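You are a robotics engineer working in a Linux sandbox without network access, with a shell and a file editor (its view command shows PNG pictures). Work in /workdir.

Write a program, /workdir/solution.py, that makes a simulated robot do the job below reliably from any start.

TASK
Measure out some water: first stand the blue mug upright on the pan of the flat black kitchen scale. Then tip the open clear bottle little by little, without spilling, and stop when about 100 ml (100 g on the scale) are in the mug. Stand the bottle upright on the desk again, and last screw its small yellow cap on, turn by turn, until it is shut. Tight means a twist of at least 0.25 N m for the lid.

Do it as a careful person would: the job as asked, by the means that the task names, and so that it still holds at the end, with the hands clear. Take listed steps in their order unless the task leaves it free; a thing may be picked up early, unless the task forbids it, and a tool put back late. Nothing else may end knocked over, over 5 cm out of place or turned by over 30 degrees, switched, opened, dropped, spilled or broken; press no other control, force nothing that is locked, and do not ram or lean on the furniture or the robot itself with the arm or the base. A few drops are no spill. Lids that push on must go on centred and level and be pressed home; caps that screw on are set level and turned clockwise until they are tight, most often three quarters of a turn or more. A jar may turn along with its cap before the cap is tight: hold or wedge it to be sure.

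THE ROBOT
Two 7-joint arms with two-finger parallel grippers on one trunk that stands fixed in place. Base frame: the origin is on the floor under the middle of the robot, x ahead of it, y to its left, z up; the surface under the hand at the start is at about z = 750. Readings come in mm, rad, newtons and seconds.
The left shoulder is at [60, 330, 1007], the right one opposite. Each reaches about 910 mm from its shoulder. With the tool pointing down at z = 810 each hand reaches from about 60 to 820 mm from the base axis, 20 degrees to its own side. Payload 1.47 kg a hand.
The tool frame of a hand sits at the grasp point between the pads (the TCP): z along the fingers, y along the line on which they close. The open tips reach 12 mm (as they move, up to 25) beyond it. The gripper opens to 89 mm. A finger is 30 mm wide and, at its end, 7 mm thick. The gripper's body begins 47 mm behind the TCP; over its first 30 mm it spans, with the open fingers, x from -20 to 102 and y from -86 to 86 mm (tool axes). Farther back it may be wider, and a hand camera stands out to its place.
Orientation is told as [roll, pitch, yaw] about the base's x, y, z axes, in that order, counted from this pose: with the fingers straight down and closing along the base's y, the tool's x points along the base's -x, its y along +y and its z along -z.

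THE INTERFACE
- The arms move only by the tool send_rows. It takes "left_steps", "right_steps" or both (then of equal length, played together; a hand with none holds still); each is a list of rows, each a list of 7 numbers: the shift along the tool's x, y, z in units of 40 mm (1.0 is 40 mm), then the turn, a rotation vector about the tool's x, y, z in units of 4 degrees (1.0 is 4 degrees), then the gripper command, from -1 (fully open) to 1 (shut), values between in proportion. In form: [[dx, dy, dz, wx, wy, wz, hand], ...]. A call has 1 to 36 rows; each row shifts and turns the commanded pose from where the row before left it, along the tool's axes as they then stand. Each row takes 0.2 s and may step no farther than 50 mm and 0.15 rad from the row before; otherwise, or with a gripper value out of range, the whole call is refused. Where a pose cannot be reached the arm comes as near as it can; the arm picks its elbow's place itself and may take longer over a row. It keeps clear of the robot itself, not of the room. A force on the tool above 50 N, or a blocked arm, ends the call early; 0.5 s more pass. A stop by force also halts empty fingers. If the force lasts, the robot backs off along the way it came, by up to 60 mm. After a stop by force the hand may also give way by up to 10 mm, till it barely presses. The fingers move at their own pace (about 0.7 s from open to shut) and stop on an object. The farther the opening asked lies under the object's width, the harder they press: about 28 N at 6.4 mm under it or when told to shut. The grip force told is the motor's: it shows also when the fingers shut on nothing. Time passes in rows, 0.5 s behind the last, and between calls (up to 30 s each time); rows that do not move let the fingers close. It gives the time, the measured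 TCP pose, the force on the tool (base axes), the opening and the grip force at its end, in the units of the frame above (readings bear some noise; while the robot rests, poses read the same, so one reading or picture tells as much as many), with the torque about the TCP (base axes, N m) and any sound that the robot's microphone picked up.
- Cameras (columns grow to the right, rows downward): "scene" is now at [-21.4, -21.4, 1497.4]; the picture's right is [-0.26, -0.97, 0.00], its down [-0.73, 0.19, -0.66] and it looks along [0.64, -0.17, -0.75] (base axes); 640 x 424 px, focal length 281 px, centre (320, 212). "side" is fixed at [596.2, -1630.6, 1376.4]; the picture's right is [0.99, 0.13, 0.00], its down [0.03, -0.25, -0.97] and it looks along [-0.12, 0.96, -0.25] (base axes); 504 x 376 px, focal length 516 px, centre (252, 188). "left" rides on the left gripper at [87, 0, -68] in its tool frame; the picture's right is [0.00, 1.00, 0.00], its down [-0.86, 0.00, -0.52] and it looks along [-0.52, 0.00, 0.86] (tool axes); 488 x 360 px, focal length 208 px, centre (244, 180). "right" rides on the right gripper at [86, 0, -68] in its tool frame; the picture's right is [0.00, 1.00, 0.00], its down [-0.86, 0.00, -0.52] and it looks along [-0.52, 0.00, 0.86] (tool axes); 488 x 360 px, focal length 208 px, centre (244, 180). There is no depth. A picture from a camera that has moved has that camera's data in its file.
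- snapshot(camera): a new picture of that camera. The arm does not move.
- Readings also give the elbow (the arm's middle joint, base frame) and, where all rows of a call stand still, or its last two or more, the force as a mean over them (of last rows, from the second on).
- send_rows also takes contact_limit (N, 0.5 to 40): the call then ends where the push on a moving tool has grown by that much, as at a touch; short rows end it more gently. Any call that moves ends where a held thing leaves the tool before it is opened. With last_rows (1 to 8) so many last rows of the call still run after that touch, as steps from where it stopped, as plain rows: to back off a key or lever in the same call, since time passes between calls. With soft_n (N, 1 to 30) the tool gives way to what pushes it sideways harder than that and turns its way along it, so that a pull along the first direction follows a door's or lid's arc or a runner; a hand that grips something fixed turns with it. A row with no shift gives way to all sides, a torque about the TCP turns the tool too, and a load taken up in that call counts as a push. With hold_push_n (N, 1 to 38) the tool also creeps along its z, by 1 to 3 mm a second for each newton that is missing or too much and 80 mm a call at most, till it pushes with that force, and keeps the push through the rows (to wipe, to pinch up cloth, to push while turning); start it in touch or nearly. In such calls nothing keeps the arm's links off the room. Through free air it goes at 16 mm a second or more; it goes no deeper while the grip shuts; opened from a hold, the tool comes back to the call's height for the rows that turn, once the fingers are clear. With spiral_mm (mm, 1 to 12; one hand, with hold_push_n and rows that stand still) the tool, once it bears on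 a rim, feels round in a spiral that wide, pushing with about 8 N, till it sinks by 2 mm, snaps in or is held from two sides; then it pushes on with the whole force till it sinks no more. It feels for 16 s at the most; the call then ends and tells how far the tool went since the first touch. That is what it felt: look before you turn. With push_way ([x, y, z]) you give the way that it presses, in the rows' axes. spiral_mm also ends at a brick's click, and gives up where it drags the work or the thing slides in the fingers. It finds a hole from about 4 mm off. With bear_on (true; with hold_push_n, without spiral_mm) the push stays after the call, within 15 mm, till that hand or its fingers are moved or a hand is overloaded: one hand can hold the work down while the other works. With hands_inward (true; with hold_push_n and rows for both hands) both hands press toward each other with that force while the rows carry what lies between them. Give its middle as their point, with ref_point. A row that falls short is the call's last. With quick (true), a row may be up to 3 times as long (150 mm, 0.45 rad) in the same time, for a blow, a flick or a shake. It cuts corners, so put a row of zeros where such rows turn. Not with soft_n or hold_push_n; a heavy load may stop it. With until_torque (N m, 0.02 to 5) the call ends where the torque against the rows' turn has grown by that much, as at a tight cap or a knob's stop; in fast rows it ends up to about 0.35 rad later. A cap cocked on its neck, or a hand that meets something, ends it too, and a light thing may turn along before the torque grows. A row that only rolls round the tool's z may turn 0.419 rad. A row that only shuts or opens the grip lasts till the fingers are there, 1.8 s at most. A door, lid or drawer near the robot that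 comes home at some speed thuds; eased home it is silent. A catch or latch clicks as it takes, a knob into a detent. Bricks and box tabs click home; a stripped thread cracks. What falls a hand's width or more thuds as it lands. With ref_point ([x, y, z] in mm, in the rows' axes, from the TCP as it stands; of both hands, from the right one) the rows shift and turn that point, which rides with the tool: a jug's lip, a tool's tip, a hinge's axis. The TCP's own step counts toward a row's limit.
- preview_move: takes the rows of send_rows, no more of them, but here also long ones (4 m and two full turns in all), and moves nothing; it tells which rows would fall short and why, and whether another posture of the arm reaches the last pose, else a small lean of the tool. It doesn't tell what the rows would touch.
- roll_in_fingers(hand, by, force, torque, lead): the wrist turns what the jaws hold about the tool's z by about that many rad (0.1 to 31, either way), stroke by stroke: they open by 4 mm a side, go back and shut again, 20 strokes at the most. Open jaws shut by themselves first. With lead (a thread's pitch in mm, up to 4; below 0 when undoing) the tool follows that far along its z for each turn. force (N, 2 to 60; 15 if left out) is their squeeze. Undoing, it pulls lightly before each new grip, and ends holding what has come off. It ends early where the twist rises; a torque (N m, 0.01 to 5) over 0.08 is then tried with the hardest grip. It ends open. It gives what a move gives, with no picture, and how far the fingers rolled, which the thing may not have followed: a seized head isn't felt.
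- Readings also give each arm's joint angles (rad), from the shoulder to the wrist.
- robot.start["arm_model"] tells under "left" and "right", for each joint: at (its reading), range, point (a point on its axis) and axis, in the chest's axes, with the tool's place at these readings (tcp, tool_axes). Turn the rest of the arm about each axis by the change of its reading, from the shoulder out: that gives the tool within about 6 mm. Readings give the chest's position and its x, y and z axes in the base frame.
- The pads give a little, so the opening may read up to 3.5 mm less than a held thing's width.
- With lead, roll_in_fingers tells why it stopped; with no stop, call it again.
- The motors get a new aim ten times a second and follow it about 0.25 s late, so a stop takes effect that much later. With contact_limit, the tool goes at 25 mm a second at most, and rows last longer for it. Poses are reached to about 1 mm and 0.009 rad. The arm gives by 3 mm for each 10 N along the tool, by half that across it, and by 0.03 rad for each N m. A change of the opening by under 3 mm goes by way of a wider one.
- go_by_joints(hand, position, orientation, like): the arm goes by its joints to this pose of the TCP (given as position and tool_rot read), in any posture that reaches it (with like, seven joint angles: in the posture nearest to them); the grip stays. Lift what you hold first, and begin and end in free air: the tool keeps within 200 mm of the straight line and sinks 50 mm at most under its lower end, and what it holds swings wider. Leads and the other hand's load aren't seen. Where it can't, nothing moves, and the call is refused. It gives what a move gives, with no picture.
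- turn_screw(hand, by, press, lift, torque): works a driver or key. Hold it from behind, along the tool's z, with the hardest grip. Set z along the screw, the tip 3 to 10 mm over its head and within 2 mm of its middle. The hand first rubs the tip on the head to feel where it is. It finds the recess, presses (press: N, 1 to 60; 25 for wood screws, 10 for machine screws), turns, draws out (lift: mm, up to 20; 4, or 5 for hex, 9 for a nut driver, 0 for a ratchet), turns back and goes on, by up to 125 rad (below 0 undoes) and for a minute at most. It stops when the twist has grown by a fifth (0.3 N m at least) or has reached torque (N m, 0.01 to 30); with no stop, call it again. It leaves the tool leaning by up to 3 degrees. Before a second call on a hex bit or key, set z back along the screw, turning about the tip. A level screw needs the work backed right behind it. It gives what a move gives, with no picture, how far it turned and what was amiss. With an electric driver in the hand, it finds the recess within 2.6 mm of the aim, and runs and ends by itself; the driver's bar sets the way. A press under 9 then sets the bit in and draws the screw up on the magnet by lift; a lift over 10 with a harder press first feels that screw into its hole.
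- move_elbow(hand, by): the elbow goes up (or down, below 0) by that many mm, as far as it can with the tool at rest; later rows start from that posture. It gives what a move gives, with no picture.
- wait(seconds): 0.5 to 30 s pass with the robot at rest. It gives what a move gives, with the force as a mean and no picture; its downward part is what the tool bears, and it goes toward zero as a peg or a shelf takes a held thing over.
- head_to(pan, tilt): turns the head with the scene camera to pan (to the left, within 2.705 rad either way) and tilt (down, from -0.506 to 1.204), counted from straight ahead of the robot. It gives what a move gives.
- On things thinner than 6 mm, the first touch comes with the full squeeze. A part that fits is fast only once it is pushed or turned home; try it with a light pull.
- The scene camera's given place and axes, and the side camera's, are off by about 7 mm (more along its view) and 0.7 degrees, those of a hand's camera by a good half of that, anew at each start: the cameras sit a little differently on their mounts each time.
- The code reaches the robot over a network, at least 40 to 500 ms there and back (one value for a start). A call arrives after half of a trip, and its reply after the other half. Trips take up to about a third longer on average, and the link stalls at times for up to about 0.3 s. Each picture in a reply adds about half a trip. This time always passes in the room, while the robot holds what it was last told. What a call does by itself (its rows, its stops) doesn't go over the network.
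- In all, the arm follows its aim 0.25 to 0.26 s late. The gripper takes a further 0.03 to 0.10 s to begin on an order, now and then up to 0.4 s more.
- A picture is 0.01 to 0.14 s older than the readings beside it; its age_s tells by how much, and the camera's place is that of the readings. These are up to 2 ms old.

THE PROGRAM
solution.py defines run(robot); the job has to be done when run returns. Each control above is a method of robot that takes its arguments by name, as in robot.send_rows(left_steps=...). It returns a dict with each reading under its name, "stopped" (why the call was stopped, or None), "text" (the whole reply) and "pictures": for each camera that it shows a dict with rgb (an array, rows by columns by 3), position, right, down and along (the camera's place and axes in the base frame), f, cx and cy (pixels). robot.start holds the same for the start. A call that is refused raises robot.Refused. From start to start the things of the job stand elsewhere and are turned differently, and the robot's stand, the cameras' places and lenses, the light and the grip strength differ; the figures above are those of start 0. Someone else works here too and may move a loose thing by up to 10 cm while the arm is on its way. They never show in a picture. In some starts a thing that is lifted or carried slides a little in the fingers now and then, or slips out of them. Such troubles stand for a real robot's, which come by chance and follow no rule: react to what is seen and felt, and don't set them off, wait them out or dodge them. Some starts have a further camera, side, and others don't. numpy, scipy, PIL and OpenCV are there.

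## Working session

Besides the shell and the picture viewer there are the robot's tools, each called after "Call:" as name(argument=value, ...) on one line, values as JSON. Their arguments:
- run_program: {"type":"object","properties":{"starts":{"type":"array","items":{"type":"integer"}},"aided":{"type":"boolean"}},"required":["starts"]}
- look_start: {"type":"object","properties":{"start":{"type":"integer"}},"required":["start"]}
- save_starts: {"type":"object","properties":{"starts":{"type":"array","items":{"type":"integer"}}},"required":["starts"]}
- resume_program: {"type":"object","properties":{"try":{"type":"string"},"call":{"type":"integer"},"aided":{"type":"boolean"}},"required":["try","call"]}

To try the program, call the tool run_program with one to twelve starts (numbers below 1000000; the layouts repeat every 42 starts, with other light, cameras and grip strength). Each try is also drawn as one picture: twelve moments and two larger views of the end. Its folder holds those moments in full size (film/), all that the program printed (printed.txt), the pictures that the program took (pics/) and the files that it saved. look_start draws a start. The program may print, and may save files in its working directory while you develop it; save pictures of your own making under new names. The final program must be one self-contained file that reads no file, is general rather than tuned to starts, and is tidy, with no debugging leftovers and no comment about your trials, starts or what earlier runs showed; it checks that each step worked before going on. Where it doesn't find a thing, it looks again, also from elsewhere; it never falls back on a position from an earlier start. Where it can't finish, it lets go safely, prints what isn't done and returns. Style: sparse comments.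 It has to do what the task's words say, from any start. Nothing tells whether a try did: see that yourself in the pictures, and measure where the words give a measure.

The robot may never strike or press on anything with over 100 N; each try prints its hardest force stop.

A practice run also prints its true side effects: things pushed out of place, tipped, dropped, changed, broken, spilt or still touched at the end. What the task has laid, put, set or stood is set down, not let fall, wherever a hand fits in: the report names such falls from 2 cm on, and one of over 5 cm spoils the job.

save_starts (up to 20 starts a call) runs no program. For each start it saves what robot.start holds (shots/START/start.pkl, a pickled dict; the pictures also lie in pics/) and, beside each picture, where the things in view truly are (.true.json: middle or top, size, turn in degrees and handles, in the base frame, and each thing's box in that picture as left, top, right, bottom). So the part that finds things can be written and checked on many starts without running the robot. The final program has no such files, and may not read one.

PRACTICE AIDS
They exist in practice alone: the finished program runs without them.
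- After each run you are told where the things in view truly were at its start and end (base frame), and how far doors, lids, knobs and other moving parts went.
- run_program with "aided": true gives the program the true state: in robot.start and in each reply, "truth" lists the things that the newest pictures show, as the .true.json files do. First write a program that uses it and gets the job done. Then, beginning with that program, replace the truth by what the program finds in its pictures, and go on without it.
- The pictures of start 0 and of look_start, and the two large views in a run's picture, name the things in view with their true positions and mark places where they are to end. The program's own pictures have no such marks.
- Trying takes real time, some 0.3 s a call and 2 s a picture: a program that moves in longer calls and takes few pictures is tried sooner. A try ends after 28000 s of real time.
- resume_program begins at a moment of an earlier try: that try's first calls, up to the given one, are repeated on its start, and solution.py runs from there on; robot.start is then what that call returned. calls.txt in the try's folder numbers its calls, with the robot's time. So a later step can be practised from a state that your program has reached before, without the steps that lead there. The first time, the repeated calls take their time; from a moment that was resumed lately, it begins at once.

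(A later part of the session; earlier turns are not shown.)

Call:
run_program(starts=[132,133,135,136,137,138,139,140,141,142,143,144])

```text
start 132: the program ran to its end; ended at 321 s after 222 calls; force stops 0; side effects: none; picture: runs/016_start132/film.png
truly, at the start (base frame, mm): mug middle [492.0, -351.0, 797.0], turned -37.0 degrees; kitchen scale pan top [498.0, -70.0, 768.0], turned -90.0 degrees; water bottle middle [502.0, 71.0, 856.0], turned -13.0 degrees; orange desk middle [717.0, 380.0, 375.0], turned -90.0 degrees; kitchen scale tare button middle [394.0, -125.0, 769.0], slid to -0.0 (shut 0.0, open 2.0); lid middle [450.0, 200.0, 756.0], turned -90.0 degrees; kitchen scale middle [480.0, -70.0, 759.0], turned -90.0 degrees; clock lever middle [658.0, 130.0, 800.0], turned to 3.5 degrees (shut -4.0, open 4.0); chess clock middle [645.0, 130.0, 773.0], turned -90.0 degrees
truly, at the end (base frame, mm): mug middle [517.0, -70.0, 815.0], turned 0.0 degrees; kitchen scale pan top [498.0, -70.0, 768.0], turned -90.0 degrees; water bottle middle [413.0, 65.0, 856.0], turned -9.0 degrees; orange desk middle [717.0, 380.0, 375.0], turned -90.0 degrees; lid middle [413.0, 65.0, 960.0], turned -48.0 degrees; kitchen scale tare button middle [394.0, -125.0, 769.0], slid to -0.0 (shut 0.0, open 2.0); kitchen scale middle [480.0, -70.0, 759.0], turned -90.0 degrees; spare white queen middle [622.0, 355.0, 765.0], turned -90.0 degrees; clock lever middle [658.0, 130.0, 800.0], turned to 3.5 degrees (shut -4.0, open 4.0); clock start and pause key middle [615.0, 148.0, 767.0], slid to -0.0 (shut 0.0, open 2.0); spare black queen middle [647.0, 347.0, 765.0], turned -90.0 degrees; clock plus one minute key middle [615.0, 124.0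, 767.0], slid to -0.0 (shut 0.0, open 2.0); wooden piece tray middle [632.0, 385.0, 757.0], turned -86.0 degrees; chess clock middle [645.0, 130.0, 773.0], turned -90.0 degrees; clock reset key middle [615.0, 100.0, 767.0], slid to -0.0 (shut 0.0, open 2.0)
truly, parts that move: kitchen scale tare button slides from 0 (shut) to 2 (open) mm: -0 at the start, -0 to -0 on the way, -0 at the end; clock lever turns from -4 (shut) to 4 (open) degrees: 3.5 at the start, 3.5 to 3.5 on the way, 3.5 at the end; clock start and pause key slides from 0 (shut) to 2 (open) mm: -0 at the start, -0 to -0 on the way, -0 at the end; clock plus one minute key slides from 0 (shut) to 2 (open) mm: -0 at the start, -0 to -0 on the way, -0 at the end; clock reset key slides from 0 (shut) to 2 (open) mm: -0 at the start, -0 to -0 on the way, -0 at the end; tester ping key slides from 0 (shut) to 2 (open) mm: -0 at the start, -0 to -0 on the way, -0 at the end; tester clear key slides from 0 (shut) to 2 (open) mm: -0 at the start, -0 to -0 on the way, -0 at the end; top desk pedestal drawer slides from 0 (shut) to 455 (open) mm: 0 at the start, 0 to 0 on the way, 0 at the end
Done: 100 g of water are in the mug and the bottle is shut.

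start 133: the program ran to its end; ended at 93 s after 61 calls; force stops 0; side effects: none; picture: runs/016_start133/film.png
truly, at the start (base frame, mm): mug middle [453.0, -349.0, 797.0], turned -92.0 degrees; kitchen scale pan top [548.0, -70.0, 768.0], turned -90.0 degrees; water bottle middle [586.0, 90.0, 856.0], turned 172.0 degrees; orange desk middle [767.0, 380.0, 375.0], turned -90.0 degrees; kitchen scale tare button middle [444.0, -125.0, 769.0], slid to -0.0 (shut 0.0, open 2.0); kitchen scale middle [530.0, -70.0, 759.0], turned -90.0 degrees; lid middle [500.0, 200.0, 756.0], turned -90.0 degrees
truly, at the end (base frame, mm): mug middle [570.0, -68.0, 815.0], turned 0.0 degrees; kitchen scale pan top [548.0, -70.0, 768.0], turned -90.0 degrees; water bottle middle [586.0, 90.0, 856.0], turned 172.0 degrees; orange desk middle [767.0, 380.0, 375.0], turned -90.0 degrees; kitchen scale middle [530.0, -70.0, 759.0], turned -90.0 degrees; kitchen scale tare button middle [444.0, -125.0, 769.0], slid to -0.0 (shut 0.0, open 2.0); clock lever middle [708.0, 130.0, 800.0], turned to 3.5 degrees (shut -4.0, open 4.0); clock reset key middle [665.0, 100.0, 767.0], slid to -0.0 (shut 0.0, open 2.0); clock plus one minute key middle [665.0, 124.0, 767.0], slid to -0.0 (shut 0.0, open 2.0); chess clock middle [695.0, 130.0, 773.0], turned -90.0 degrees; clock start and pause key middle [665.0, 148.0, 767.0], slid to -0.0 (shut 0.0, open 2.0); pen middle [720.0, -250.0, 755.0], turned -10.0 degrees; lid middle [500.0, 200.0, 756.0], turned -90.0 degrees; stubby screwdriver middle [730.0, -310.0, 766.0], turned 10.0 degrees; block battery middle [860.0, -220.0, 774.0], turned -70.0 degrees; tester clear key middle [847.0, 124.0, 777.0], slid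 to -0.0 (shut 0.0, open 2.0)
truly, parts that move: kitchen scale tare button slides from 0 (shut) to 2 (open) mm: -0 at the start, -0 to -0 on the way, -0 at the end; clock lever turns from -4 (shut) to 4 (open) degrees: 3.5 at the start, 3.5 to 3.5 on the way, 3.5 at the end; clock start and pause key slides from 0 (shut) to 2 (open) mm: -0 at the start, -0 to -0 on the way, -0 at the end; clock plus one minute key slides from 0 (shut) to 2 (open) mm: -0 at the start, -0 to -0 on the way, -0 at the end; clock reset key slides from 0 (shut) to 2 (open) mm: -0 at the start, -0 to -0 on the way, -0 at the end; tester clear key slides from 0 (shut) to 2 (open) mm: -0 at the start, -0 to -0 on the way, -0 at the end
Stopped: the right hand was held up: out of reach. Not done: pouring 100 g and standing the bottle; screwing the cap on; taking the hands away

start 135: the program ran to its end; ended at 95 s after 60 calls; force stops 0; side effects: none; picture: runs/016_start135/film.png
truly, at the start (base frame, mm): mug middle [430.0, -250.0, 797.0], turned -85.0 degrees; kitchen scale pan top [498.0, -20.0, 768.0], turned -90.0 degrees; water bottle middle [491.0, 120.0, 856.0], turned -68.0 degrees; orange desk middle [717.0, 430.0, 375.0], turned -90.0 degrees; kitchen scale tare button middle [394.0, -75.0, 769.0], slid to -0.0 (shut 0.0, open 2.0); lid middle [450.0, 250.0, 756.0], turned -90.0 degrees; kitchen scale middle [480.0, -20.0, 759.0], turned -90.0 degrees
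truly, at the end (base frame, mm): mug middle [518.0, -22.0, 815.0], turned 0.0 degrees; kitchen scale pan top [498.0, -20.0, 768.0], turned -90.0 degrees; water bottle middle [491.0, 120.0, 856.0], turned -68.0 degrees; orange desk middle [717.0, 430.0, 375.0], turned -90.0 degrees; kitchen scale middle [480.0, -20.0, 759.0], turned -90.0 degrees; kitchen scale tare button middle [394.0, -75.0, 769.0], slid to -0.0 (shut 0.0, open 2.0); clock reset key middle [615.0, 150.0, 767.0], slid to -0.0 (shut 0.0, open 2.0); clock lever middle [658.0, 180.0, 800.0], turned to 3.5 degrees (shut -4.0, open 4.0); clock plus one minute key middle [615.0, 174.0, 767.0], slid to -0.0 (shut 0.0, open 2.0); chess clock middle [645.0, 180.0, 773.0], turned -90.0 degrees; pen middle [670.0, -200.0, 755.0], turned -10.0 degrees; clock start and pause key middle [615.0, 198.0, 767.0], slid to -0.0 (shut 0.0, open 2.0); lid middle [450.0, 250.0, 756.0], turned -90.0 degrees; stubby screwdriver middle [680.0, -260.0, 766.0], turned 10.0 degrees; block battery middle [810.0, -170.0, 774.0], turned -70.0 degrees; insulating tape middle [625.0, -330.0, 759.0], turned -90.0 degrees
truly, parts that move: kitchen scale tare button slides from 0 (shut) to 2 (open) mm: -0 at the start, -0 to -0 on the way, -0 at the end; clock lever turns from -4 (shut) to 4 (open) degrees: 3.5 at the start, 3.5 to 3.5 on the way, 3.5 at the end; clock reset key slides from 0 (shut) to 2 (open) mm: -0 at the start, -0 to -0 on the way, -0 at the end; clock plus one minute key slides from 0 (shut) to 2 (open) mm: -0 at the start, -0 to -0 on the way, -0 at the end; tester clear key slides from 0 (shut) to 2 (open) mm: -0 at the start, -0 to -0 on the way, -0 at the end; tester ping key slides from 0 (shut) to 2 (open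) mm: -0 at the start, -0 to -0 on the way, -0 at the end; clock start and pause key slides from 0 (shut) to 2 (open) mm: -0 at the start, -0 to -0 on the way, -0 at the end
Stopped: the right hand was held up: out of reach. Not done: pouring 100 g and standing the bottle; screwing the cap on; taking the hands away

start 136: the program ran to its end; ended at 456 s after 254 calls; force stops 0; side effects: none; picture: runs/016_start136/film.png
truly, at the start (base frame, mm): mug middle [438.0, -305.0, 797.0], turned -133.0 degrees; kitchen scale pan top [498.0, -120.0, 768.0], turned -90.0 degrees; water bottle middle [496.0, 70.0, 856.0], turned 5.0 degrees; orange desk middle [717.0, 330.0, 375.0], turned -90.0 degrees; kitchen scale tare button middle [394.0, -175.0, 769.0], slid to -0.0 (shut 0.0, open 2.0); lid middle [450.0, 150.0, 756.0], turned -90.0 degrees; kitchen scale middle [480.0, -120.0, 759.0], turned -90.0 degrees
truly, at the end (base frame, mm): mug middle [516.0, -120.0, 815.0], turned 0.0 degrees; kitchen scale pan top [498.0, -120.0, 768.0], turned -90.0 degrees; water bottle middle [408.0, 17.0, 856.0], turned 22.0 degrees; orange desk middle [717.0, 330.0, 375.0], turned -90.0 degrees; lid middle [408.0, 17.0, 960.0], turned -168.0 degrees; kitchen scale tare button middle [394.0, -175.0, 769.0], slid to -0.0 (shut 0.0, open 2.0); kitchen scale middle [480.0, -120.0, 759.0], turned -90.0 degrees; spare white queen middle [622.0, 305.0, 765.0], turned -90.0 degrees; spare black queen middle [647.0, 297.0, 765.0], turned -90.0 degrees; wooden piece tray middle [632.0, 335.0, 757.0], turned -86.0 degrees; clock start and pause key middle [615.0, 98.0, 767.0], slid to -0.0 (shut 0.0, open 2.0); clock lever middle [658.0, 80.0, 800.0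], turned to 3.5 degrees (shut -4.0, open 4.0); clock reset key middle [615.0, 50.0, 767.0], slid to -0.0 (shut 0.0, open 2.0); clock plus one minute key middle [615.0, 74.0, 767.0], slid to -0.0 (shut 0.0, open 2.0)
truly, parts that move: kitchen scale tare button slides from 0 (shut) to 2 (open) mm: -0 at the start, -0 to -0 on the way, -0 at the end; clock lever turns from -4 (shut) to 4 (open) degrees: 3.5 at the start, 3.5 to 3.5 on the way, 3.5 at the end; clock reset key slides from 0 (shut) to 2 (open) mm: -0 at the start, -0 to -0 on the way, -0 at the end; clock start and pause key slides from 0 (shut) to 2 (open) mm: -0 at the start, -0 to -0 on the way, -0 at the end; clock plus one minute key slides from 0 (shut) to 2 (open) mm: -0 at the start, -0 to -0 on the way, -0 at the end; tester ping key slides from 0 (shut) to 2 (open) mm: -0 at the start, -0 to -0 on the way, -0 at the end; tester clear key slides from 0 (shut) to 2 (open) mm: -0 at the start, -0 to -0 on the way, -0 at the end
Done: 105 g of water are in the mug and the bottle is shut.

start 137: the program ran to its end; ended at 293 s after 228 calls; force stops 0; side effects: none; picture: runs/016_start137/film.png
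truly, at the start (base frame, mm): mug middle [506.0, -398.0, 797.0], turned -85.0 degrees; kitchen scale pan top [498.0, -120.0, 768.0], turned -90.0 degrees; water bottle middle [539.0, 53.0, 856.0], turned 119.0 degrees; orange desk middle [717.0, 330.0, 375.0], turned -90.0 degrees; lid middle [450.0, 150.0, 756.0], turned -90.0 degrees; kitchen scale tare button middle [394.0, -175.0, 769.0], slid to -0.0 (shut 0.0, open 2.0)
truly, at the end (base frame, mm): mug middle [518.0, -123.0, 815.0], turned -1.0 degrees; kitchen scale pan top [498.0, -120.0, 768.0], turned -90.0 degrees; water bottle middle [413.0, 16.0, 856.0], turned 121.0 degrees; orange desk middle [717.0, 330.0, 375.0], turned -90.0 degrees; lid middle [413.0, 16.0, 960.0], turned -54.0 degrees; kitchen scale tare button middle [394.0, -175.0, 769.0], slid to -0.0 (shut 0.0, open 2.0); kitchen scale middle [480.0, -120.0, 759.0], turned -90.0 degrees; spare white queen middle [622.0, 305.0, 765.0], turned -90.0 degrees; spare black queen middle [647.0, 297.0, 765.0], turned -90.0 degrees; wooden piece tray middle [632.0, 335.0, 757.0], turned -86.0 degrees; clock start and pause key middle [615.0, 98.0, 767.0], slid to -0.0 (shut 0.0, open 2.0); clock reset key middle [615.0, 50.0, 767.0], slid to -0.0 (shut 0.0, open 2.0); clock lever middle [658.0, 80.0, 800.0], turned to 3.5 degrees (shut -4.0, open 4.0); clock plus one minute key middle [615.0, 74.0, 767.0], slid to -0.0 (shut 0.0, open 2.0)
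truly, parts that move: kitchen scale tare button slides from 0 (shut) to 2 (open) mm: -0 at the start, -0 to -0 on the way, -0 at the end; clock lever turns from -4 (shut) to 4 (open) degrees: 3.5 at the start, 3.5 to 3.5 on the way, 3.5 at the end; clock start and pause key slides from 0 (shut) to 2 (open) mm: -0 at the start, -0 to -0 on the way, -0 at the end; clock plus one minute key slides from 0 (shut) to 2 (open) mm: -0 at the start, -0 to -0 on the way, -0 at the end; clock reset key slides from 0 (shut) to 2 (open) mm: -0 at the start, -0 to -0 on the way, -0 at the end; tester ping key slides from 0 (shut) to 2 (open) mm: -0 at the start, -0 to -0 on the way, -0 at the end; tester clear key slides from 0 (shut) to 2 (open) mm: -0 at the start, -0 to -0 on the way, -0 at the end; top desk pedestal drawer slides from 0 (shut) to 455 (open) mm: 0 at the start, 0 to 0 on the way, 0 at the end
Done: 99 g of water are in the mug and the bottle is shut.

start 138: the program ran to its end; ended at 307 s after 205 calls; force stops 0; side effects: none; picture: runs/016_start138/film.png
truly, at the start (base frame, mm): mug middle [410.0, -353.0, 797.0], turned 44.0 degrees; kitchen scale pan top [448.0, -120.0, 768.0], turned -90.0 degrees; water bottle middle [376.0, 22.0, 856.0], turned 30.0 degrees; orange desk middle [667.0, 330.0, 375.0], turned -90.0 degrees; lid middle [400.0, 150.0, 756.0], turned -90.0 degrees; clock lever middle [608.0, 80.0, 800.0], turned to 3.5 degrees (shut -4.0, open 4.0); kitchen scale tare button middle [344.0, -175.0, 769.0], slid to -0.0 (shut 0.0, open 2.0); chess clock middle [595.0, 80.0, 773.0], turned -90.0 degrees; kitchen scale middle [430.0, -120.0, 759.0], turned -90.0 degrees
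truly, at the end (base frame, mm): mug middle [466.0, -118.0, 815.0], turned 0.0 degrees; kitchen scale pan top [448.0, -120.0, 768.0], turned -90.0 degrees; water bottle middle [370.0, 22.0, 856.0], turned 29.0 degrees; orange desk middle [667.0, 330.0, 375.0], turned -90.0 degrees; lid middle [370.0, 22.0, 960.0], turned -54.0 degrees; kitchen scale tare button middle [344.0, -175.0, 769.0], slid to -0.0 (shut 0.0, open 2.0); kitchen scale middle [430.0, -120.0, 759.0], turned -90.0 degrees; spare white queen middle [572.0, 305.0, 765.0], turned -90.0 degrees; spare black queen middle [597.0, 297.0, 765.0], turned -90.0 degrees; wooden piece tray middle [582.0, 335.0, 757.0], turned -86.0 degrees; clock lever middle [608.0, 80.0, 800.0], turned to 3.5 degrees (shut -4.0, open 4.0); clock start and pause key middle [565.0, 98.0, 767.0], slid to -0.0 (shut 0.0, open 2.0); chess clock middle [595.0, 80.0, 773.0], turned -90.0 degrees; white rook middle [646.0, 446.0, 770.0], turned -98.0 degrees; white serial lead middle [687.0, 222.0, 755.0]
truly, parts that move: clock lever turns from -4 (shut) to 4 (open) degrees: 3.5 at the start, 3.5 to 3.5 on the way, 3.5 at the end; kitchen scale tare button slides from 0 (shut) to 2 (open) mm: -0 at the start, -0 to -0 on the way, -0 at the end; clock start and pause key slides from 0 (shut) to 2 (open) mm: -0 at the start, -0 to -0 on the way, -0 at the end; clock plus one minute key slides from 0 (shut) to 2 (open) mm: -0 at the start, -0 to -0 on the way, -0 at the end; clock reset key slides from 0 (shut) to 2 (open) mm: -0 at the start, -0 to -0 on the way, -0 at the end; tester ping key slides from 0 (shut) to 2 (open) mm: -0 at the start, -0 to -0 on the way, -0 at the end; tester clear key slides from 0 (shut) to 2 (open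) mm: -0 at the start, -0 to -0 on the way, -0 at the end
Done: 100 g of water are in the mug and the bottle is shut.

start 139: the program ran to its end; ended at 339 s after 210 calls; force stops 0; side effects: none; picture: runs/016_start139/film.png
truly, at the start (base frame, mm): mug middle [478.0, -300.0, 797.0], turned -161.0 degrees; kitchen scale pan top [498.0, -70.0, 768.0], turned -90.0 degrees; water bottle middle [428.0, 79.0, 856.0], turned -40.0 degrees; orange desk middle [717.0, 380.0, 375.0], turned -90.0 degrees; kitchen scale tare button middle [394.0, -125.0, 769.0], slid to -0.0 (shut 0.0, open 2.0); kitchen scale middle [480.0, -70.0, 759.0], turned -90.0 degrees; lid middle [450.0, 200.0, 756.0], turned -90.0 degrees
truly, at the end (base frame, mm): mug middle [516.0, -68.0, 815.0], turned 1.0 degrees; kitchen scale pan top [498.0, -70.0, 768.0], turned -90.0 degrees; water bottle middle [411.0, 64.0, 856.0], turned -39.0 degrees; orange desk middle [717.0, 380.0, 375.0], turned -90.0 degrees; lid middle [411.0, 64.0, 960.0], turned -51.0 degrees; kitchen scale tare button middle [394.0, -125.0, 769.0], slid to -0.0 (shut 0.0, open 2.0); kitchen scale middle [480.0, -70.0, 759.0], turned -90.0 degrees; spare white queen middle [622.0, 355.0, 765.0], turned -90.0 degrees; clock lever middle [658.0, 130.0, 800.0], turned to 3.5 degrees (shut -4.0, open 4.0); spare black queen middle [647.0, 347.0, 765.0], turned -90.0 degrees; wooden piece tray middle [632.0, 385.0, 757.0], turned -86.0 degrees; chess clock middle [645.0, 130.0, 773.0], turned -90.0 degrees
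truly, parts that move: kitchen scale tare button slides from 0 (shut) to 2 (open) mm: -0 at the start, -0 to -0 on the way, -0 at the end; clock lever turns from -4 (shut) to 4 (open) degrees: 3.5 at the start, 3.5 to 3.5 on the way, 3.5 at the end; clock start and pause key slides from 0 (shut) to 2 (open) mm: -0 at the start, -0 to -0 on the way, -0 at the end; clock plus one minute key slides from 0 (shut) to 2 (open) mm: -0 at the start, -0 to -0 on the way, -0 at the end; clock reset key slides from 0 (shut) to 2 (open) mm: -0 at the start, -0 to -0 on the way, -0 at the end; tester ping key slides from 0 (shut) to 2 (open) mm: -0 at the start, -0 to -0 on the way, -0 at the end; tester clear key slides from 0 (shut) to 2 (open) mm: -0 at the start, -0 to -0 on the way, -0 at the end
Done: 102 g of water are in the mug and the bottle is shut.

start 140: the program ran to its end; ended at 373 s after 279 calls; force stops 0; side effects: none; picture: runs/016_start140/film.png
truly, at the start (base frame, mm): mug middle [349.0, -272.0, 797.0], turned -101.0 degrees; kitchen scale pan top [448.0, -70.0, 768.0], turned -90.0 degrees; water bottle middle [482.0, 103.0, 856.0], turned -119.0 degrees; orange desk middle [667.0, 380.0, 375.0], turned -90.0 degrees; lid middle [400.0, 200.0, 756.0], turned -90.0 degrees; kitchen scale tare button middle [344.0, -125.0, 769.0], slid to -0.0 (shut 0.0, open 2.0); clock lever middle [608.0, 130.0, 800.0], turned to 3.5 degrees (shut -4.0, open 4.0); kitchen scale middle [430.0, -70.0, 759.0], turned -90.0 degrees
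truly, at the end (base frame, mm): mug middle [469.0, -70.0, 815.0], turned 0.0 degrees; kitchen scale pan top [448.0, -70.0, 768.0], turned -90.0 degrees; water bottle middle [382.0, 66.0, 856.0], turned -99.0 degrees; orange desk middle [667.0, 380.0, 375.0], turned -90.0 degrees; lid middle [382.0, 66.0, 960.0], turned -62.0 degrees; kitchen scale tare button middle [344.0, -125.0, 769.0], slid to -0.0 (shut 0.0, open 2.0); kitchen scale middle [430.0, -70.0, 759.0], turned -90.0 degrees; spare white queen middle [572.0, 355.0, 765.0], turned -90.0 degrees; clock lever middle [608.0, 130.0, 800.0], turned to 3.5 degrees (shut -4.0, open 4.0); spare black queen middle [597.0, 347.0, 765.0], turned -90.0 degrees; wooden piece tray middle [582.0, 385.0, 757.0], turned -86.0 degrees; chess clock middle [595.0, 130.0, 773.0], turned -90.0 degrees; white jack plug middle [665.0, 186.0, 754.0], turned 9.0 degrees; white serial lead middle [687.0, 272.0, 755.0]
truly, parts that move: kitchen scale tare button slides from 0 (shut) to 2 (open) mm: -0 at the start, -0 to -0 on the way, -0 at the end; clock lever turns from -4 (shut) to 4 (open) degrees: 3.5 at the start, 3.5 to 3.5 on the way, 3.5 at the end; clock plus one minute key slides from 0 (shut) to 2 (open) mm: -0 at the start, -0 to -0 on the way, -0 at the end; clock reset key slides from 0 (shut) to 2 (open) mm: -0 at the start, -0 to -0 on the way, -0 at the end; tester ping key slides from 0 (shut) to 2 (open) mm: -0 at the start, -0 to -0 on the way, -0 at the end; tester clear key slides from 0 (shut) to 2 (open) mm: -0 at the start, -0 to -0 on the way, -0 at the end; clock start and pause key slides from 0 (shut) to 2 (open) mm: -0 at the start, -0 to -0 on the way, -0 at the end; top desk pedestal drawer slides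 from 0 (shut) to 455 (open) mm: 0 at the start, 0 to 0 on the way, 0 at the end
Done: 103 g of water are in the mug and the bottle is shut.

start 141: the program ran to its end; ended at 280 s after 217 calls; force stops 0; side effects: none; picture: runs/016_start141/film.png
truly, at the start (base frame, mm): mug middle [381.0, -218.0, 797.0], turned -138.0 degrees; kitchen scale pan top [498.0, -20.0, 768.0], turned -90.0 degrees; water bottle middle [535.0, 157.0, 856.0], turned 136.0 degrees; orange desk middle [717.0, 430.0, 375.0], turned -90.0 degrees; kitchen scale tare button middle [394.0, -75.0, 769.0], slid to -0.0 (shut 0.0, open 2.0); kitchen scale middle [480.0, -20.0, 759.0], turned -90.0 degrees
truly, at the end (base frame, mm): mug middle [519.0, -19.0, 815.0], turned 1.0 degrees; kitchen scale pan top [498.0, -20.0, 768.0], turned -90.0 degrees; water bottle middle [412.0, 118.0, 856.0], turned 141.0 degrees; orange desk middle [717.0, 430.0, 375.0], turned -90.0 degrees; lid middle [412.0, 118.0, 960.0], turned -48.0 degrees; kitchen scale tare button middle [394.0, -75.0, 769.0], slid to -0.0 (shut 0.0, open 2.0); kitchen scale middle [480.0, -20.0, 759.0], turned -90.0 degrees; clock lever middle [658.0, 180.0, 800.0], turned to 3.5 degrees (shut -4.0, open 4.0); clock start and pause key middle [615.0, 198.0, 767.0], slid to -0.0 (shut 0.0, open 2.0); clock plus one minute key middle [615.0, 174.0, 767.0], slid to -0.0 (shut 0.0, open 2.0); clock reset key middle [615.0, 150.0, 767.0], slid to -0.0 (shut 0.0, open 2.0); chess clock middle [645.0, 180.0, 773.0], turned -90.0 degrees; spare white queen middle [622.0, 405.0, 765.0], turned -90.0 degrees; spare black queen middle [647.0, 397.0, 765.0], turned -90.0 degrees; wooden piece tray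 middle [632.0, 435.0, 757.0], turned -86.0 degrees
truly, parts that move: kitchen scale tare button slides from 0 (shut) to 2 (open) mm: -0 at the start, -0 to -0 on the way, -0 at the end; clock lever turns from -4 (shut) to 4 (open) degrees: 3.5 at the start, 3.5 to 3.5 on the way, 3.5 at the end; tester clear key slides from 0 (shut) to 2 (open) mm: -0 at the start, -0 to -0 on the way, -0 at the end; tester ping key slides from 0 (shut) to 2 (open) mm: -0 at the start, -0 to -0 on the way, -0 at the end; clock reset key slides from 0 (shut) to 2 (open) mm: -0 at the start, -0 to -0 on the way, -0 at the end; clock start and pause key slides from 0 (shut) to 2 (open) mm: -0 at the start, -0 to -0 on the way, -0 at the end; clock plus one minute key slides from 0 (shut) to 2 (open) mm: -0 at the start, -0 to -0 on the way, -0 at the end; top desk pedestal drawer slides from 0 (shut) to 455 (open) mm: 0 at the start, 0 to 0 on the way, 0 at the end
Done: 98 g of water are in the mug and the bottle is shut.

start 142: the program ran to its end; ended at 321 s after 213 calls; force stops 0; side effects: none; picture: runs/016_start142/film.png
truly, at the start (base frame, mm): mug middle [422.0, -309.0, 797.0], turned 83.0 degrees; kitchen scale pan top [548.0, -120.0, 768.0], turned -90.0 degrees; water bottle middle [583.0, 72.0, 856.0], turned -18.0 degrees; orange desk middle [767.0, 330.0, 375.0], turned -90.0 degrees; kitchen scale tare button middle [444.0, -175.0, 769.0], slid to -0.0 (shut 0.0, open 2.0); lid middle [500.0, 150.0, 756.0], turned -90.0 degrees; kitchen scale middle [530.0, -120.0, 759.0], turned -90.0 degrees
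truly, at the end (base frame, mm): mug middle [567.0, -119.0, 815.0], turned 0.0 degrees; kitchen scale pan top [548.0, -120.0, 768.0], turned -90.0 degrees; water bottle middle [433.0, 35.0, 856.0], turned -16.0 degrees; orange desk middle [767.0, 330.0, 375.0], turned -90.0 degrees; lid middle [433.0, 35.0, 960.0], turned -35.0 degrees; kitchen scale tare button middle [444.0, -175.0, 769.0], slid to -0.0 (shut 0.0, open 2.0); kitchen scale middle [530.0, -120.0, 759.0], turned -90.0 degrees; spare white queen middle [672.0, 305.0, 765.0], turned -90.0 degrees; wooden piece tray middle [682.0, 335.0, 757.0], turned -86.0 degrees; spare black queen middle [697.0, 297.0, 765.0], turned -90.0 degrees
truly, parts that move: kitchen scale tare button slides from 0 (shut) to 2 (open) mm: -0 at the start, -0 to -0 on the way, -0 at the end; clock lever turns from -4 (shut) to 4 (open) degrees: 3.5 at the start, 3.5 to 3.5 on the way, 3.5 at the end; clock start and pause key slides from 0 (shut) to 2 (open) mm: -0 at the start, -0 to -0 on the way, -0 at the end; clock plus one minute key slides from 0 (shut) to 2 (open) mm: -0 at the start, -0 to -0 on the way, -0 at the end; clock reset key slides from 0 (shut) to 2 (open) mm: -0 at the start, -0 to -0 on the way, -0 at the end; top desk pedestal drawer slides from 0 (shut) to 455 (open) mm: 0 at the start, 0 to 0 on the way, 0 at the end; tester clear key slides from 0 (shut) to 2 (open) mm: -0 at the start, -0 to -0 on the way, -0 at the end; tester ping key slides from 0 (shut) to 2 (open) mm: -0 at the start, -0 to -0 on the way, -0 at the end
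Done: 103 g of water are in the mug and the bottle is shut.

start 143: the program ran to its end; ended at 283 s after 212 calls; force stops 0; side effects: none; picture: runs/016_start143/film.png
truly, at the start (base frame, mm): mug middle [520.0, -173.0, 797.0], turned 10.0 degrees; kitchen scale pan top [498.0, -20.0, 768.0], turned -90.0 degrees; water bottle middle [382.0, 197.0, 856.0], turned -164.0 degrees; orange desk middle [716.0, 430.0, 375.0], turned -90.0 degrees; lid middle [450.0, 250.0, 756.0], turned -90.0 degrees; kitchen scale tare button middle [394.0, -75.0, 769.0], slid to -0.0 (shut 0.0, open 2.0); kitchen scale middle [480.0, -20.0, 759.0], turned -90.0 degrees
truly, at the end (base frame, mm): mug middle [516.0, -21.0, 815.0], turned 0.0 degrees; kitchen scale pan top [498.0, -20.0, 768.0], turned -90.0 degrees; water bottle middle [406.0, 115.0, 856.0], turned -167.0 degrees; orange desk middle [716.0, 430.0, 375.0], turned -90.0 degrees; lid middle [406.0, 115.0, 960.0], turned -52.0 degrees; kitchen scale tare button middle [394.0, -75.0, 769.0], slid to -0.0 (shut 0.0, open 2.0); kitchen scale middle [480.0, -20.0, 759.0], turned -90.0 degrees; clock lever middle [658.0, 180.0, 800.0], turned to 3.5 degrees (shut -4.0, open 4.0); clock start and pause key middle [615.0, 198.0, 767.0], slid to -0.0 (shut 0.0, open 2.0); clock plus one minute key middle [615.0, 174.0, 767.0], slid to -0.0 (shut 0.0, open 2.0); clock reset key middle [615.0, 150.0, 767.0], slid to -0.0 (shut 0.0, open 2.0); chess clock middle [645.0, 180.0, 773.0], turned -90.0 degrees; spare white queen middle [622.0, 405.0, 765.0], turned -90.0 degrees; spare black queen middle [647.0, 397.0, 765.0], turned -90.0 degrees; wooden piece tray middle [632.0, 435.0, 757.0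], turned -86.0 degrees
truly, parts that move: kitchen scale tare button slides from 0 (shut) to 2 (open) mm: -0 at the start, -0 to -0 on the way, -0 at the end; clock lever turns from -4 (shut) to 4 (open) degrees: 3.5 at the start, 3.5 to 3.5 on the way, 3.5 at the end; tester clear key slides from 0 (shut) to 2 (open) mm: -0 at the start, -0 to -0 on the way, -0 at the end; tester ping key slides from 0 (shut) to 2 (open) mm: -0 at the start, -0 to -0 on the way, -0 at the end; clock reset key slides from 0 (shut) to 2 (open) mm: -0 at the start, -0 to -0 on the way, -0 at the end; clock start and pause key slides from 0 (shut) to 2 (open) mm: -0 at the start, -0 to -0 on the way, -0 at the end; clock plus one minute key slides from 0 (shut) to 2 (open) mm: -0 at the start, -0 to -0 on the way, -0 at the end
Done: 99 g of water are in the mug and the bottle is shut.

start 144: the program ran to its end; ended at 335 s after 243 calls; force stops 0; side effects: none; picture: runs/016_start144/film.png
truly, at the start (base frame, mm): mug middle [438.0, -359.0, 797.0], turned 62.0 degrees; kitchen scale pan top [448.0, -120.0, 768.0], turned -90.0 degrees; water bottle middle [359.0, 79.0, 856.0], turned -102.0 degrees; orange desk middle [667.0, 330.0, 375.0], turned -90.0 degrees; lid middle [400.0, 150.0, 756.0], turned -90.0 degrees; kitchen scale tare button middle [344.0, -175.0, 769.0], slid to -0.0 (shut 0.0, open 2.0); clock lever middle [608.0, 80.0, 800.0], turned to 3.5 degrees (shut -4.0, open 4.0); kitchen scale middle [430.0, -120.0, 759.0], turned -90.0 degrees
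truly, at the end (base frame, mm): mug middle [467.0, -119.0, 815.0], turned 0.0 degrees; kitchen scale pan top [448.0, -120.0, 768.0], turned -90.0 degrees; water bottle middle [378.0, 18.0, 856.0], turned -117.0 degrees; orange desk middle [667.0, 330.0, 375.0], turned -90.0 degrees; lid middle [378.0, 18.0, 960.0], turned -65.0 degrees; kitchen scale tare button middle [344.0, -175.0, 769.0], slid to -0.0 (shut 0.0, open 2.0); kitchen scale middle [430.0, -120.0, 759.0], turned -90.0 degrees; spare white queen middle [572.0, 305.0, 765.0], turned -90.0 degrees; spare black queen middle [597.0, 297.0, 765.0], turned -90.0 degrees; wooden piece tray middle [582.0, 335.0, 757.0], turned -86.0 degrees; clock lever middle [608.0, 80.0, 800.0], turned to 3.5 degrees (shut -4.0, open 4.0); chess clock middle [595.0, 80.0, 773.0], turned -90.0 degrees; white rook middle [646.0, 446.0, 770.0], turned -98.0 degrees; white serial lead middle [687.0, 222.0, 755.0]; white knight middle [646.0, 461.0, 770.0], turned 4.0 degrees; white pawn middle [661.0, 446.0, 768.0], turned -62.0 degrees
truly, parts that move: kitchen scale tare button slides from 0 (shut) to 2 (open) mm: -0 at the start, -0 to -0 on the way, -0 at the end; clock lever turns from -4 (shut) to 4 (open) degrees: 3.5 at the start, 3.5 to 3.5 on the way, 3.5 at the end; clock plus one minute key slides from 0 (shut) to 2 (open) mm: -0 at the start, -0 to -0 on the way, -0 at the end; clock reset key slides from 0 (shut) to 2 (open) mm: -0 at the start, -0 to -0 on the way, -0 at the end; tester clear key slides from 0 (shut) to 2 (open) mm: -0 at the start, -0 to -0 on the way, -0 at the end; clock start and pause key slides from 0 (shut) to 2 (open) mm: -0 at the start, -0 to -0 on the way, -0 at the end; tester ping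 key slides from 0 (shut) to 2 (open) mm: -0 at the start, -0 to -0 on the way, -0 at the end; top desk pedestal drawer slides from 0 (shut) to 455 (open) mm: 0 at the start, 0 to 0 on the way, 0 at the end
Done: 99 g of water are in the mug and the bottle is shut.
```

```bash
cd /workdir && python dev/dig.py '016*'; for s in 133 135; do tail -n 16 runs/016_start$s/log.txt | cut -c1-330; echo; done
```

```text
== 016_start132
 g 300 309 317 325 330 336 341 347 352 357 363 369 373 380 383 386 384 383 384 387 390 391 392 396 399 400
 rim 22 22 22 22 22 22 | label 63 63 63 64 64 59 59 59 63 | min cal=344 rim=0.69 handle=0.8 display=0.97 rimH=0.49 collar=0.06 label=0.22 displayP=0.95 held_collarP=0.25 rimP=0.67 cap=0.28 capH=0.21
  58:release_mug@840.5 71 go_by_joints REFUSED it found no way there; nothing moved 183:set_bottle_down@854.5 209:set_cap@982.3 210:roll4.259T@979.5 212:tighten@979.6
== 016_start133
 g
 rim 22 22 22 22 22 22 24 24 | label | min cal=198 rim=0.73 handle=0.93 display=90.6 rimH=0.45
  53:release_mug@842.2 60:take_bottle@1053.5 <right hand out of reach, approached as far as the arm can: row 2 (row 2: joint 7 at its end (1 is at>
== 016_start135
 g
 rim 22 22 22 22 22 22 22 | label | min cal=135 rim=0.67 handle=0.91 display=35.79 rimH=0.52
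  52:release_mug@840.6 59:take_bottle@1039.7 <right hand out of reach, approached as far as the arm can: row 1 (row 1: joint 7 at its end (1 is at>
== 016_start136
 g 300 305 317 327 335 342 350 358 364 369 375 381 383 385 390 392 389 391 392 395 397 398 403 405
 rim 20 20 20 20 20 22 22 | label 66 65 65 65 65 65 66 | min cal=151 rim=0.61 handle=0.92 display=0.96 rimH=0.52 collar=0.08 label=0.26 displayP=0.96 held_collarP=0.28 rimP=0.63 cap=0.28 capH=0.23
  51:release_mug@842.7 pv 168:set_bottle_down@850.5 194:release_cap@775.0 218:release_cap@775.0 241:set_cap@982.6 242:roll4.276T@979.8 244:tighten@979.9
== 016_start137
 g 300 307 316 321 326 330 335 340 346 351 354 359 362 368 374 378 382 385 387 389 390 391 392 388 389 390 394 397 399
 rim 20 20 20 20 22 22 20 | label 62 62 62 62 62 62 62 | min cal=274 rim=0.75 handle=0.89 display=0.97 rimH=0.55 collar=0.09 label=0.25 displayP=0.96 held_collarP=0.25 rimP=0.65 cap=0.29 capH=0.22
  51:release_mug@842.3 pv 186:set_bottle_down@850.4 215:set_cap@983.1 216:roll4.259T@979.9 218:tighten@980.0
== 016_start138
 g 300 301 309 317 324 331 337 342 347 352 359 365 372 378 382 384 385 381 382 386 392 398 400
 rim 24 24 24 22 24 24 24 | label 67 67 66 67 67 67 65 | min cal=233 rim=0.7 handle=0.88 display=0.97 rimH=0.57 collar=0.08 label=0.21 displayP=0.96 held_collarP=0.28 rimP=0.64 cap=0.29 capH=0.24
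  51:release_mug@841.3 167:set_bottle_down@848.8 192:set_cap@982.2 193:roll4.433T@979.2 195:tighten@979.3
== 016_start139
 g 300 301 305 317 325 333 339 345 352 359 364 370 374 380 384 390 393 394 391 392 396 400 402
 rim 22 22 22 22 22 22 22 | label 63 63 63 63 63 63 63 | min cal=221 rim=0.65 handle=0.9 display=0.97 rimH=0.62 collar=0.09 label=0.26 displayP=0.96 held_collarP=0.28 rimP=0.68 cap=0.29 capH=0.23
  51:release_mug@841.6 171:set_bottle_down@850.8 196:set_cap@990.6 197:set_cap@984.3 <the left tool went since the first touch: [-1.8, -0.7, -6.4] stopped in row 3 (left hand): it sank a> 198:roll4.276T@982.0 200:tighten@982.1
== 016_start140
 g 300 301 314 322 329 333 341 346 351 357 362 369 376 381 384 387 388 389 391 395 399 396 397 398 399 403
 rim 20 20 20 20 22 22 20 | label 67 62 67 66 67 66 67 | min cal=242 rim=0.75 handle=0.91 display=0.97 rimH=0.41 collar=0.07 label=0.24 displayP=0.96 held_collarP=0.22 rimP=0.66 cap=0.29 capH=0.24
  51:release_mug@843.2 239:set_bottle_down@851.0 266:set_cap@980.6 267:roll4.276T@977.4 269:tighten@977.5
== 016_start141
 g 300 305 314 321 327 331 337 341 344 350 355 360 364 369 374 379 383 386 388 389 390 389 385 386 388 391 396 398
 rim 24 24 24 24 24 22 22 | label 65 65 64 64 64 64 64 | min cal=116 rim=0.54 handle=0.95 display=0.96 rimH=0.49 collar=0.1 label=0.26 displayP=0.95 held_collarP=0.22 rimP=0.51 cap=0.28 capH=0.23
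  51:release_mug@839.4 179:set_bottle_down@849.4 204:set_cap@982.9 205:roll4.259T@979.7 207:tighten@979.8
== 016_start142
 g 300 302 307 317 325 332 340 345 351 358 362 367 373 379 384 385 386 383 384 389 394 396 397 398 400 403
 rim 22 22 22 22 24 22 22 | label 62 62 62 62 62 62 63 | min cal=293 rim=0.78 handle=0.92 display=0.97 rimH=0.55 collar=0.09 label=0.21 displayP=0.96 held_collarP=0.26 rimP=0.58 cap=0.29 capH=0.23
  51:release_mug@841.4 pv pv 175:set_bottle_down@851.5 200:set_cap@982.9 201:roll4.259T@980.4 203:tighten@980.5
== 016_start143
 g 300 307 315 320 325 332 336 341 347 351 355 361 365 368 375 378 382 384 386 383 384 387 391 395 399
 rim 22 22 22 22 22 22 | label 61 61 61 61 61 60 63 | min cal=165 rim=0.74 handle=0.93 display=0.97 rimH=0.68 collar=0.09 label=0.27 displayP=0.96 held_collarP=0.22 rimP=0.56 cap=0.28 capH=0.26
  49:release_mug@842.2 173:set_bottle_down@854.5 199:set_cap@982.8 200:roll4.259T@979.9 202:tighten@980.0
== 016_start144
 g 300 301 313 321 329 335 340 344 349 354 358 362 368 373 377 380 384 387 389 391 392 393 394 395 396 399
 rim 22 20 20 20 -20 22 22 22 22 22 22 | label 67 67 67 67 62 66 67 | min cal=249 rim=0.64 handle=0.84 display=0.96 rimH=0.5 collar=0.08 label=0.19 displayP=0.96 held_collarP=0.27 rimP=0.69 cap=0.28 capH=0.23
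  44:carry_mug@865.9 47:rim=None(0.26) 74:release_mug@841.2 202:set_bottle_down@851.0 229:set_cap@989.0 230:set_cap@982.5 <the left tool went since the first touch: [-0.2, -1.2, -6.4] stopped in row 3 (left hand): it sank a> 231:roll4.433T@979.4 233:tighten@979.5
52 snap left check_scale<carry_mug
     = find_display ([613.   80.9],0) 90.60
     = read_display None 0.13
53 release_mug<place_mug  r 78.5 [552.4, -68.3, 842.2] [ 0.   0.2 -0.1] F [0.3, 0.2, -1.9] o 77.3 q [ 1.5  0.9 -1.3  1.8  0.9  1.2  3.1] stopped in row 10 (right hand): the force on the tool changed by as much as was asked; the commanded pose now lies on the row's li
54 release_mug<place_mug  r 79.7 [552.4, -68.3, 842.2] [ 0.   0.2 -0.1] F [-0.02, 0.12, -0.31] o 88.7 q [ 1.5  0.9 -1.3  1.8  0.9  1.2  3.1]
55 release_mug<place_mug  r 81.6 [551.8, -67.2, 1024.5] [ 0.  -0.1 -0.1] F [0.4, -0.1, 0.1] o 88.7 q [ 1.5  1.  -1.7  1.5  1.   1.7  3.1]
56 search<locate_mug  r 82.7 [606.0, -68.9, 1025.0] [ 0.   0.  -0.2] F [-1.0, 0.3, -0.3] o 88.7 q [ 1.2  1.1 -1.8  1.2  1.2  1.9  3.1]
57 snap right search<locate_mug
     = find_rim [551.1 -67.7 863. ] 0.88
     = find_handle 359.00 0.93
58 snap left check_scale<place_mug
     = find_display ([613.1  80.9],0) 91.91
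     = read_display None 0.09
59 take_bottle<measure_water  l 90.7 [439.9, 279.3, 1119.8] [ -0.1   0.  -90. ] F [0.0, -0.3, 0.3] o 88.6 q [ 0.1 -0.3  0.   1.9  0.   1.5  1.7]
60 take_bottle<measure_water  r 91.8 [606.1, -69.1, 1053.5] [ 0.   0.  -0.2] F [-0.2, -0.7, -0.2] o 88.7 q [ 1.   1.3 -2.1  1.   1.6  2.2  3.1] right hand out of reach, approached as far as the arm can: row 2 (row 2: joint 7 at its end (1 is at the shoulder); short by 22.0 
61 release_cap  l 93.2 [439.8, 279.1, 1119.8] [ -0.1   0.1 -90.1] F [0.18, 0.07, -0.19] o 52.9 q [ 0.1 -0.3  0.   1.9  0.   1.5  1.7]

51 snap left check_scale<carry_mug
     = find_display ([562.9 -92. ],0) 41.84
     = read_display None 0.17
52 release_mug<place_mug  r 80.0 [497.9, -22.1, 840.6] [ 0.  -0.1 -0.1] F [-0.3, -0.2, -1.9] o 77.0 q [ 1.7  1.2 -1.5  1.9  1.2  1.4  3.1] stopped in row 10 (right hand): the force on the tool changed by as much as was asked; the commanded pose now lies on the row's li
53 release_mug<place_mug  r 81.9 [497.8, -20.7, 840.5] [ 0.   0.  -0.1] F [-0.23, 0.06, -0.3] o 88.8 q [ 1.7  1.2 -1.5  1.9  1.2  1.4  3.1]
54 release_mug<place_mug  r 83.9 [497.8, -21.5, 1027.1] [ 0.  -0.1 -0.1] F [0.4, 0.0, 0.1] o 88.8 q [ 1.6  1.2 -1.9  1.5  1.2  1.9  3.1]
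55 search<locate_mug  r 84.8 [550.9, -24.0, 1023.4] [-0.1 -0.1  0. ] F [-0.2, 0.2, 0.1] o 88.8 q [ 1.3  1.3 -2.   1.3  1.4  2.1  3.1]
56 snap right search<locate_mug
     = find_rim [500.3 -22.5 863. ] 0.89
     = find_handle 0.00 0.93
57 snap left check_scale<place_mug
     = find_display ([563.5 -92. ],0) 67.35
     = read_display None 0.37
58 take_bottle<measure_water  l 92.8 [439.4, 279.8, 1120.8] [  0.    0.1 -89.7] F [0.3, 0.0, 0.6] o 88.8 q [ 0.1 -0.3  0.   1.9  0.   1.5  1.7]
59 take_bottle<measure_water  r 93.5 [551.7, -24.2, 1039.7] [-0.1 -0.1  0.4] F [-0.1, 0.0, 0.2] o 88.8 q [ 1.2  1.4 -2.2  1.3  1.6  2.2  3.1] right hand out of reach, approached as far as the arm can: row 1 (row 1: joint 7 at its end (1 is at the shoulder); short by 10.0 
60 release_cap  l 94.7 [439.4, 279.9, 1120.7] [  0.    0.1 -89.9] F [-0.14, -0.17, -0.12] o 52.6 q [ 0.1 -0.3  0.   1.9  0.   1.5  1.7]
```

```bash
cd /workdir && grep -n -A60 '^176 ' runs/016_start136/log.txt | cut -c1-150 | sed 's/ q .*//' | head -90; for s in 132 133 135 136 137 138 139 140 141 142 143 144; do echo $s $(grep 'release_mug' runs/016_start$s/log.txt | tail -1 | sed 's/.* q //' | cut -c1-50) $(grep '^[0-9]* take_mug' runs/016_start$s/log.txt | tail -1 | sed 's/.* q //' | cut -c1-50); done
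```

```text
321:176 take_cap<cap_bottle  l 301.4 [451.7, 151.6, 889.5] [   0.     0.3 -126.9] F [1.2, -0.4, 0.5] o 53.0
322-177 snap left take_cap<cap_bottle
323-     = find_cap [450.6 149.2] 0.30
324-178 take_cap<cap_bottle  l 303.7 [450.6, 149.8, 805.7] [   0.    -0.1 -126.9] F [-0.3, -0.9, -0.3] o 53.0
325-179 snap left take_cap<cap_bottle
326-     = find_cap [450.3 149.2] 0.30
327-180 take_cap<cap_bottle  l 305.7 [450.5, 148.8, 789.5] [   0.    -0.1 -126.9] F [-0.4, 0.1, 0.8] o 53.0
328-181 take_cap<cap_bottle  l 307.6 [450.4, 150.3, 776.0] [   0.1   -0.1 -126.9] F [0.2, 0.5, 0.3] o 53.0
329-182 take_cap<cap_bottle  l 309.2 [449.7, 150.1, 775.5] [   0.1    0.4 -126.5] F [0.24, -0.06, -0.23] o 31.6
330-183 snap left held_cap<take_cap
331-     = find_cap [449.7 148.1] 0.27
332-184 take_cap<cap_bottle  l 311.4 [450.9, 148.5, 796.0] [   0.    -0.1 -127. ] F [0.7, -0.2, 0.8] o 31.1
333-185 snap left held_cap<check_cap
334-     = find_cap [450.6 146.1] 0.25
335-186 take_cap<cap_bottle  l 314.8 [452.7, 149.0, 1025.6] [  -0.3   -0.1 -126.9] F [0.7, 0.7, -0.5] o 31.1
336-187 set_cap<cap_bottle  l 317.4 [355.4, 15.8, 1024.2] [  0.2   0.  180. ] F [0.1, -0.6, 0.1] o 31.1
337-188 search<locate_bottle  l 318.5 [355.6, 17.6, 1025.0] [   0.3    0.  -179.9] F [0.1, -0.1, -0.9] o 31.1
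338-189 snap left search<locate_bottle
339-     = find_collar [409.1  16.4] 0.08
340-     = find_collar [408.9  16.4] 0.08
341-190 snap left held_cap<check_cap
342-     = find_cap [349.2  16.6] 0.24
343-191 release_cap<cap_bottle  l 322.1 [355.6, 16.5, 1033.5] [ -0.5   0.  179.6] F [0.1, -0.9, 0.1] o 31.1
344-192 release_cap<cap_bottle  l 324.2 [451.0, 151.5, 1024.7] [   0.     0.1 -179.9] F [0.8, -0.5, 0.0] o 31.1
345-193 release_cap<cap_bottle  l 326.7 [449.8, 148.0, 803.8] [   0.1    0.2 -179.9] F [0.6, 0.2, 0.4] o 31.1
346-194 release_cap<cap_bottle  l 330.3 [450.2, 149.0, 775.0] [   0.1    0.1 -179.9] F [0.2, -0.4, 0.0] o 31.1
347-195 release_cap<cap_bottle  l 331.8 [450.2, 149.0, 775.0] [   0.1    0.1 -179.9] F [0.09, -0.03, 0.04] o 53.1
348-196 release_cap<cap_bottle  l 334.6 [452.3, 148.7, 1025.0] [   0.1    0.1 -179.8] F [0.0, 0.4, 0.2] o 53.1
349-197 take_cap<cap_bottle  l 337.2 [451.0, 149.0, 1024.3] [  -0.2   -0.2 -127.7] F [-0.9, 0.5, 0.8] o 53.1
350-198 search<take_cap  l 338.5 [417.4, 105.9, 1024.9] [  -0.1    0.3 -127.2] F [0.6, 0.2, -0.2] o 53.1
351-199 snap left search<take_cap
352-     = find_cap [451.1 148.3] 0.28
353-200 take_cap<cap_bottle  l 341.6 [450.3, 146.8, 889.8] [   0.2   -0.3 -127.9] F [0.5, 0.3, 0.4] o 53.1
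354-201 snap left take_cap<cap_bottle
355-     = find_cap [450.6 148.2] 0.30
356-202 take_cap<cap_bottle  l 344.0 [451.4, 149.8, 803.5] [  -0.2   -0.2 -127.9] F [0.6, -0.6, -0.8] o 53.1
357-203 snap left take_cap<cap_bottle
358-     = find_cap [450.5 147.9] 0.30
359-204 take_cap<cap_bottle  l 345.9 [450.3, 147.6, 790.7] [   0.4    0.3 -127.4] F [0.9, 0.6, -0.2] o 53.1
360-205 take_cap<cap_bottle  l 347.9 [450.9, 147.5, 777.7] [  -0.2    0.3 -127.9] F [0.4, 0.8, 0.4] o 53.1
361-206 take_cap<cap_bottle  l 349.7 [450.7, 147.2, 777.4] [  -0.2   -0.1 -127.9] F [0.1, 0.12, -0.03] o 31.2
362-207 snap left held_cap<take_cap
363-     = find_cap [451.6 147.6] 0.27
364-208 take_cap<cap_bottle  l 351.9 [450.7, 148.5, 796.5] [  -0.2   -0.1 -127.9] F [0.3, -0.8, -0.6] o 31.2
365-209 snap left held_cap<check_cap
366-     = find_cap [452.2 149.2] 0.25
367-210 take_cap<cap_bottle  l 355.4 [451.0, 148.1, 1024.5] [   0.1   -0.1 -127.8] F [-0.3, 0.5, 0.7] o 30.7
368-211 set_cap<cap_bottle  l 358.0 [352.0, 17.5, 1024.9] [  -0.1    0.3 -179.6] F [-0.7, 1.0, -0.5] o 30.7
369-212 search<locate_bottle  l 359.2 [354.3, 15.7, 1025.4] [ -0.1   0.3 180. ] F [-0.3, 1.0, -0.8] o 30.7
370-213 snap left search<locate_bottle
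371-     = find_collar [409.1  16.5] 0.08
372-     = find_collar [409.   16.5] 0.08
373-214 snap left held_cap<check_cap
374-     = find_cap [348.   15.2] 0.24
375-215 release_cap<cap_bottle  l 362.7 [354.1, 16.4, 1032.5] [  0.   -0.4 180. ] F [-0.2, 0.3, 0.3] o 30.7
376-216 release_cap<cap_bottle  l 364.8 [451.4, 148.2, 1026.3] [  0.    0.2 179.9] F [-0.2, -0.7, 0.4] o 30.7
377-217 release_cap<cap_bottle  l 367.3 [449.0, 146.1, 803.1] [ -0.1   0.  179.8] F [-0.3, -0.5, -0.1] o 30.7
378-218 release_cap<cap_bottle  l 370.7 [452.4, 148.7, 775.0] [   0.1   -0.3 -179.8] F [-0.3, 0.9, 0.3] o 30.7
379-219 release_cap<cap_bottle  l 372.4 [452.4, 148.6, 775.1] [   0.1   -0.3 -179.8] F [0.07, 0.0, 0.08] o 52.6
380-220 release_cap<cap_bottle  l 375.3 [450.8, 148.5, 1024.3] [   0.2   -0.3 -179.8] F [-0.1, 0.0, 0.3] o 52.6
381-221 take_cap<cap_bottle  l 377.9 [452.9, 148.2, 1026.5] [   0.     0.1 -127.6] F [0.3, 0.5, -0.5] o 52.6
132 [ 1.7 0.9 -1.8 1.7 0.9 1.7 3.1] [ 0.7 0.1 -0.5 2.4 0.1 0.7 -2.4]
133 [ 1.5 1. -1.7 1.5 1. 1.7 3.1] [ 0.5 -0. -0.5 2.5 0. 0.6 -1.6]
135 [ 1.6 1.2 -1.9 1.5 1.2 1.9 3.1] [ 0.6 -0. -0.4 2.5 -0. 0.6 -1.4]
136 [ 1.8 0.8 -1.8 1.8 0.8 1.6 3. ] [ 0.4 -0. -0.3 2.5 0. 0.6 -0.7]
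137 [ 1.7 0.8 -1.8 1.8 0.8 1.6 3. ] [ 0.6 0.2 -0.7 2.3 0.2 0.7 -1.9]
138 [ 0.4 -0.1 0.1 2. 0. 1.3 0.5] [ 0.2 -0.2 -0.4 2.7 -0.1 0.6 -0.8]
139 [ 2.5 -0.6 -1.6 1.7 -0.6 1.5 1. ] [ 1.8 -1.3 -1.5 2.2 -1.3 1.5 -2.5]
140 [ 1.9 1. -1.9 1.8 0.9 1.7 3.1] [ 0.4 -0.3 -0.2 2.8 -0.1 0.6 -1.1]
141 [ 2.8 -0.4 -1.9 1.6 -0.4 1.4 0.9] [ 1.8 -0.7 -1.4 2.6 -0.9 0.9 -2.8]
142 [ 0.7 0.2 -0.3 1.7 0.1 1.3 0.4] [ 0.5 -0.1 -0.5 2.6 -0.1 0.6 -1.4]
143 [ 0.9 0.2 -0.3 1.6 0.1 1.3 0.6] [ 0.7 0.2 -0.3 2.2 0.1 0.7 0.1]
144 [ 0.6 -0.1 -0.1 2. -0. 1.3 0.5] [ 0.4 0. -0.4 2.5 0. 0.6 -0.6]
```

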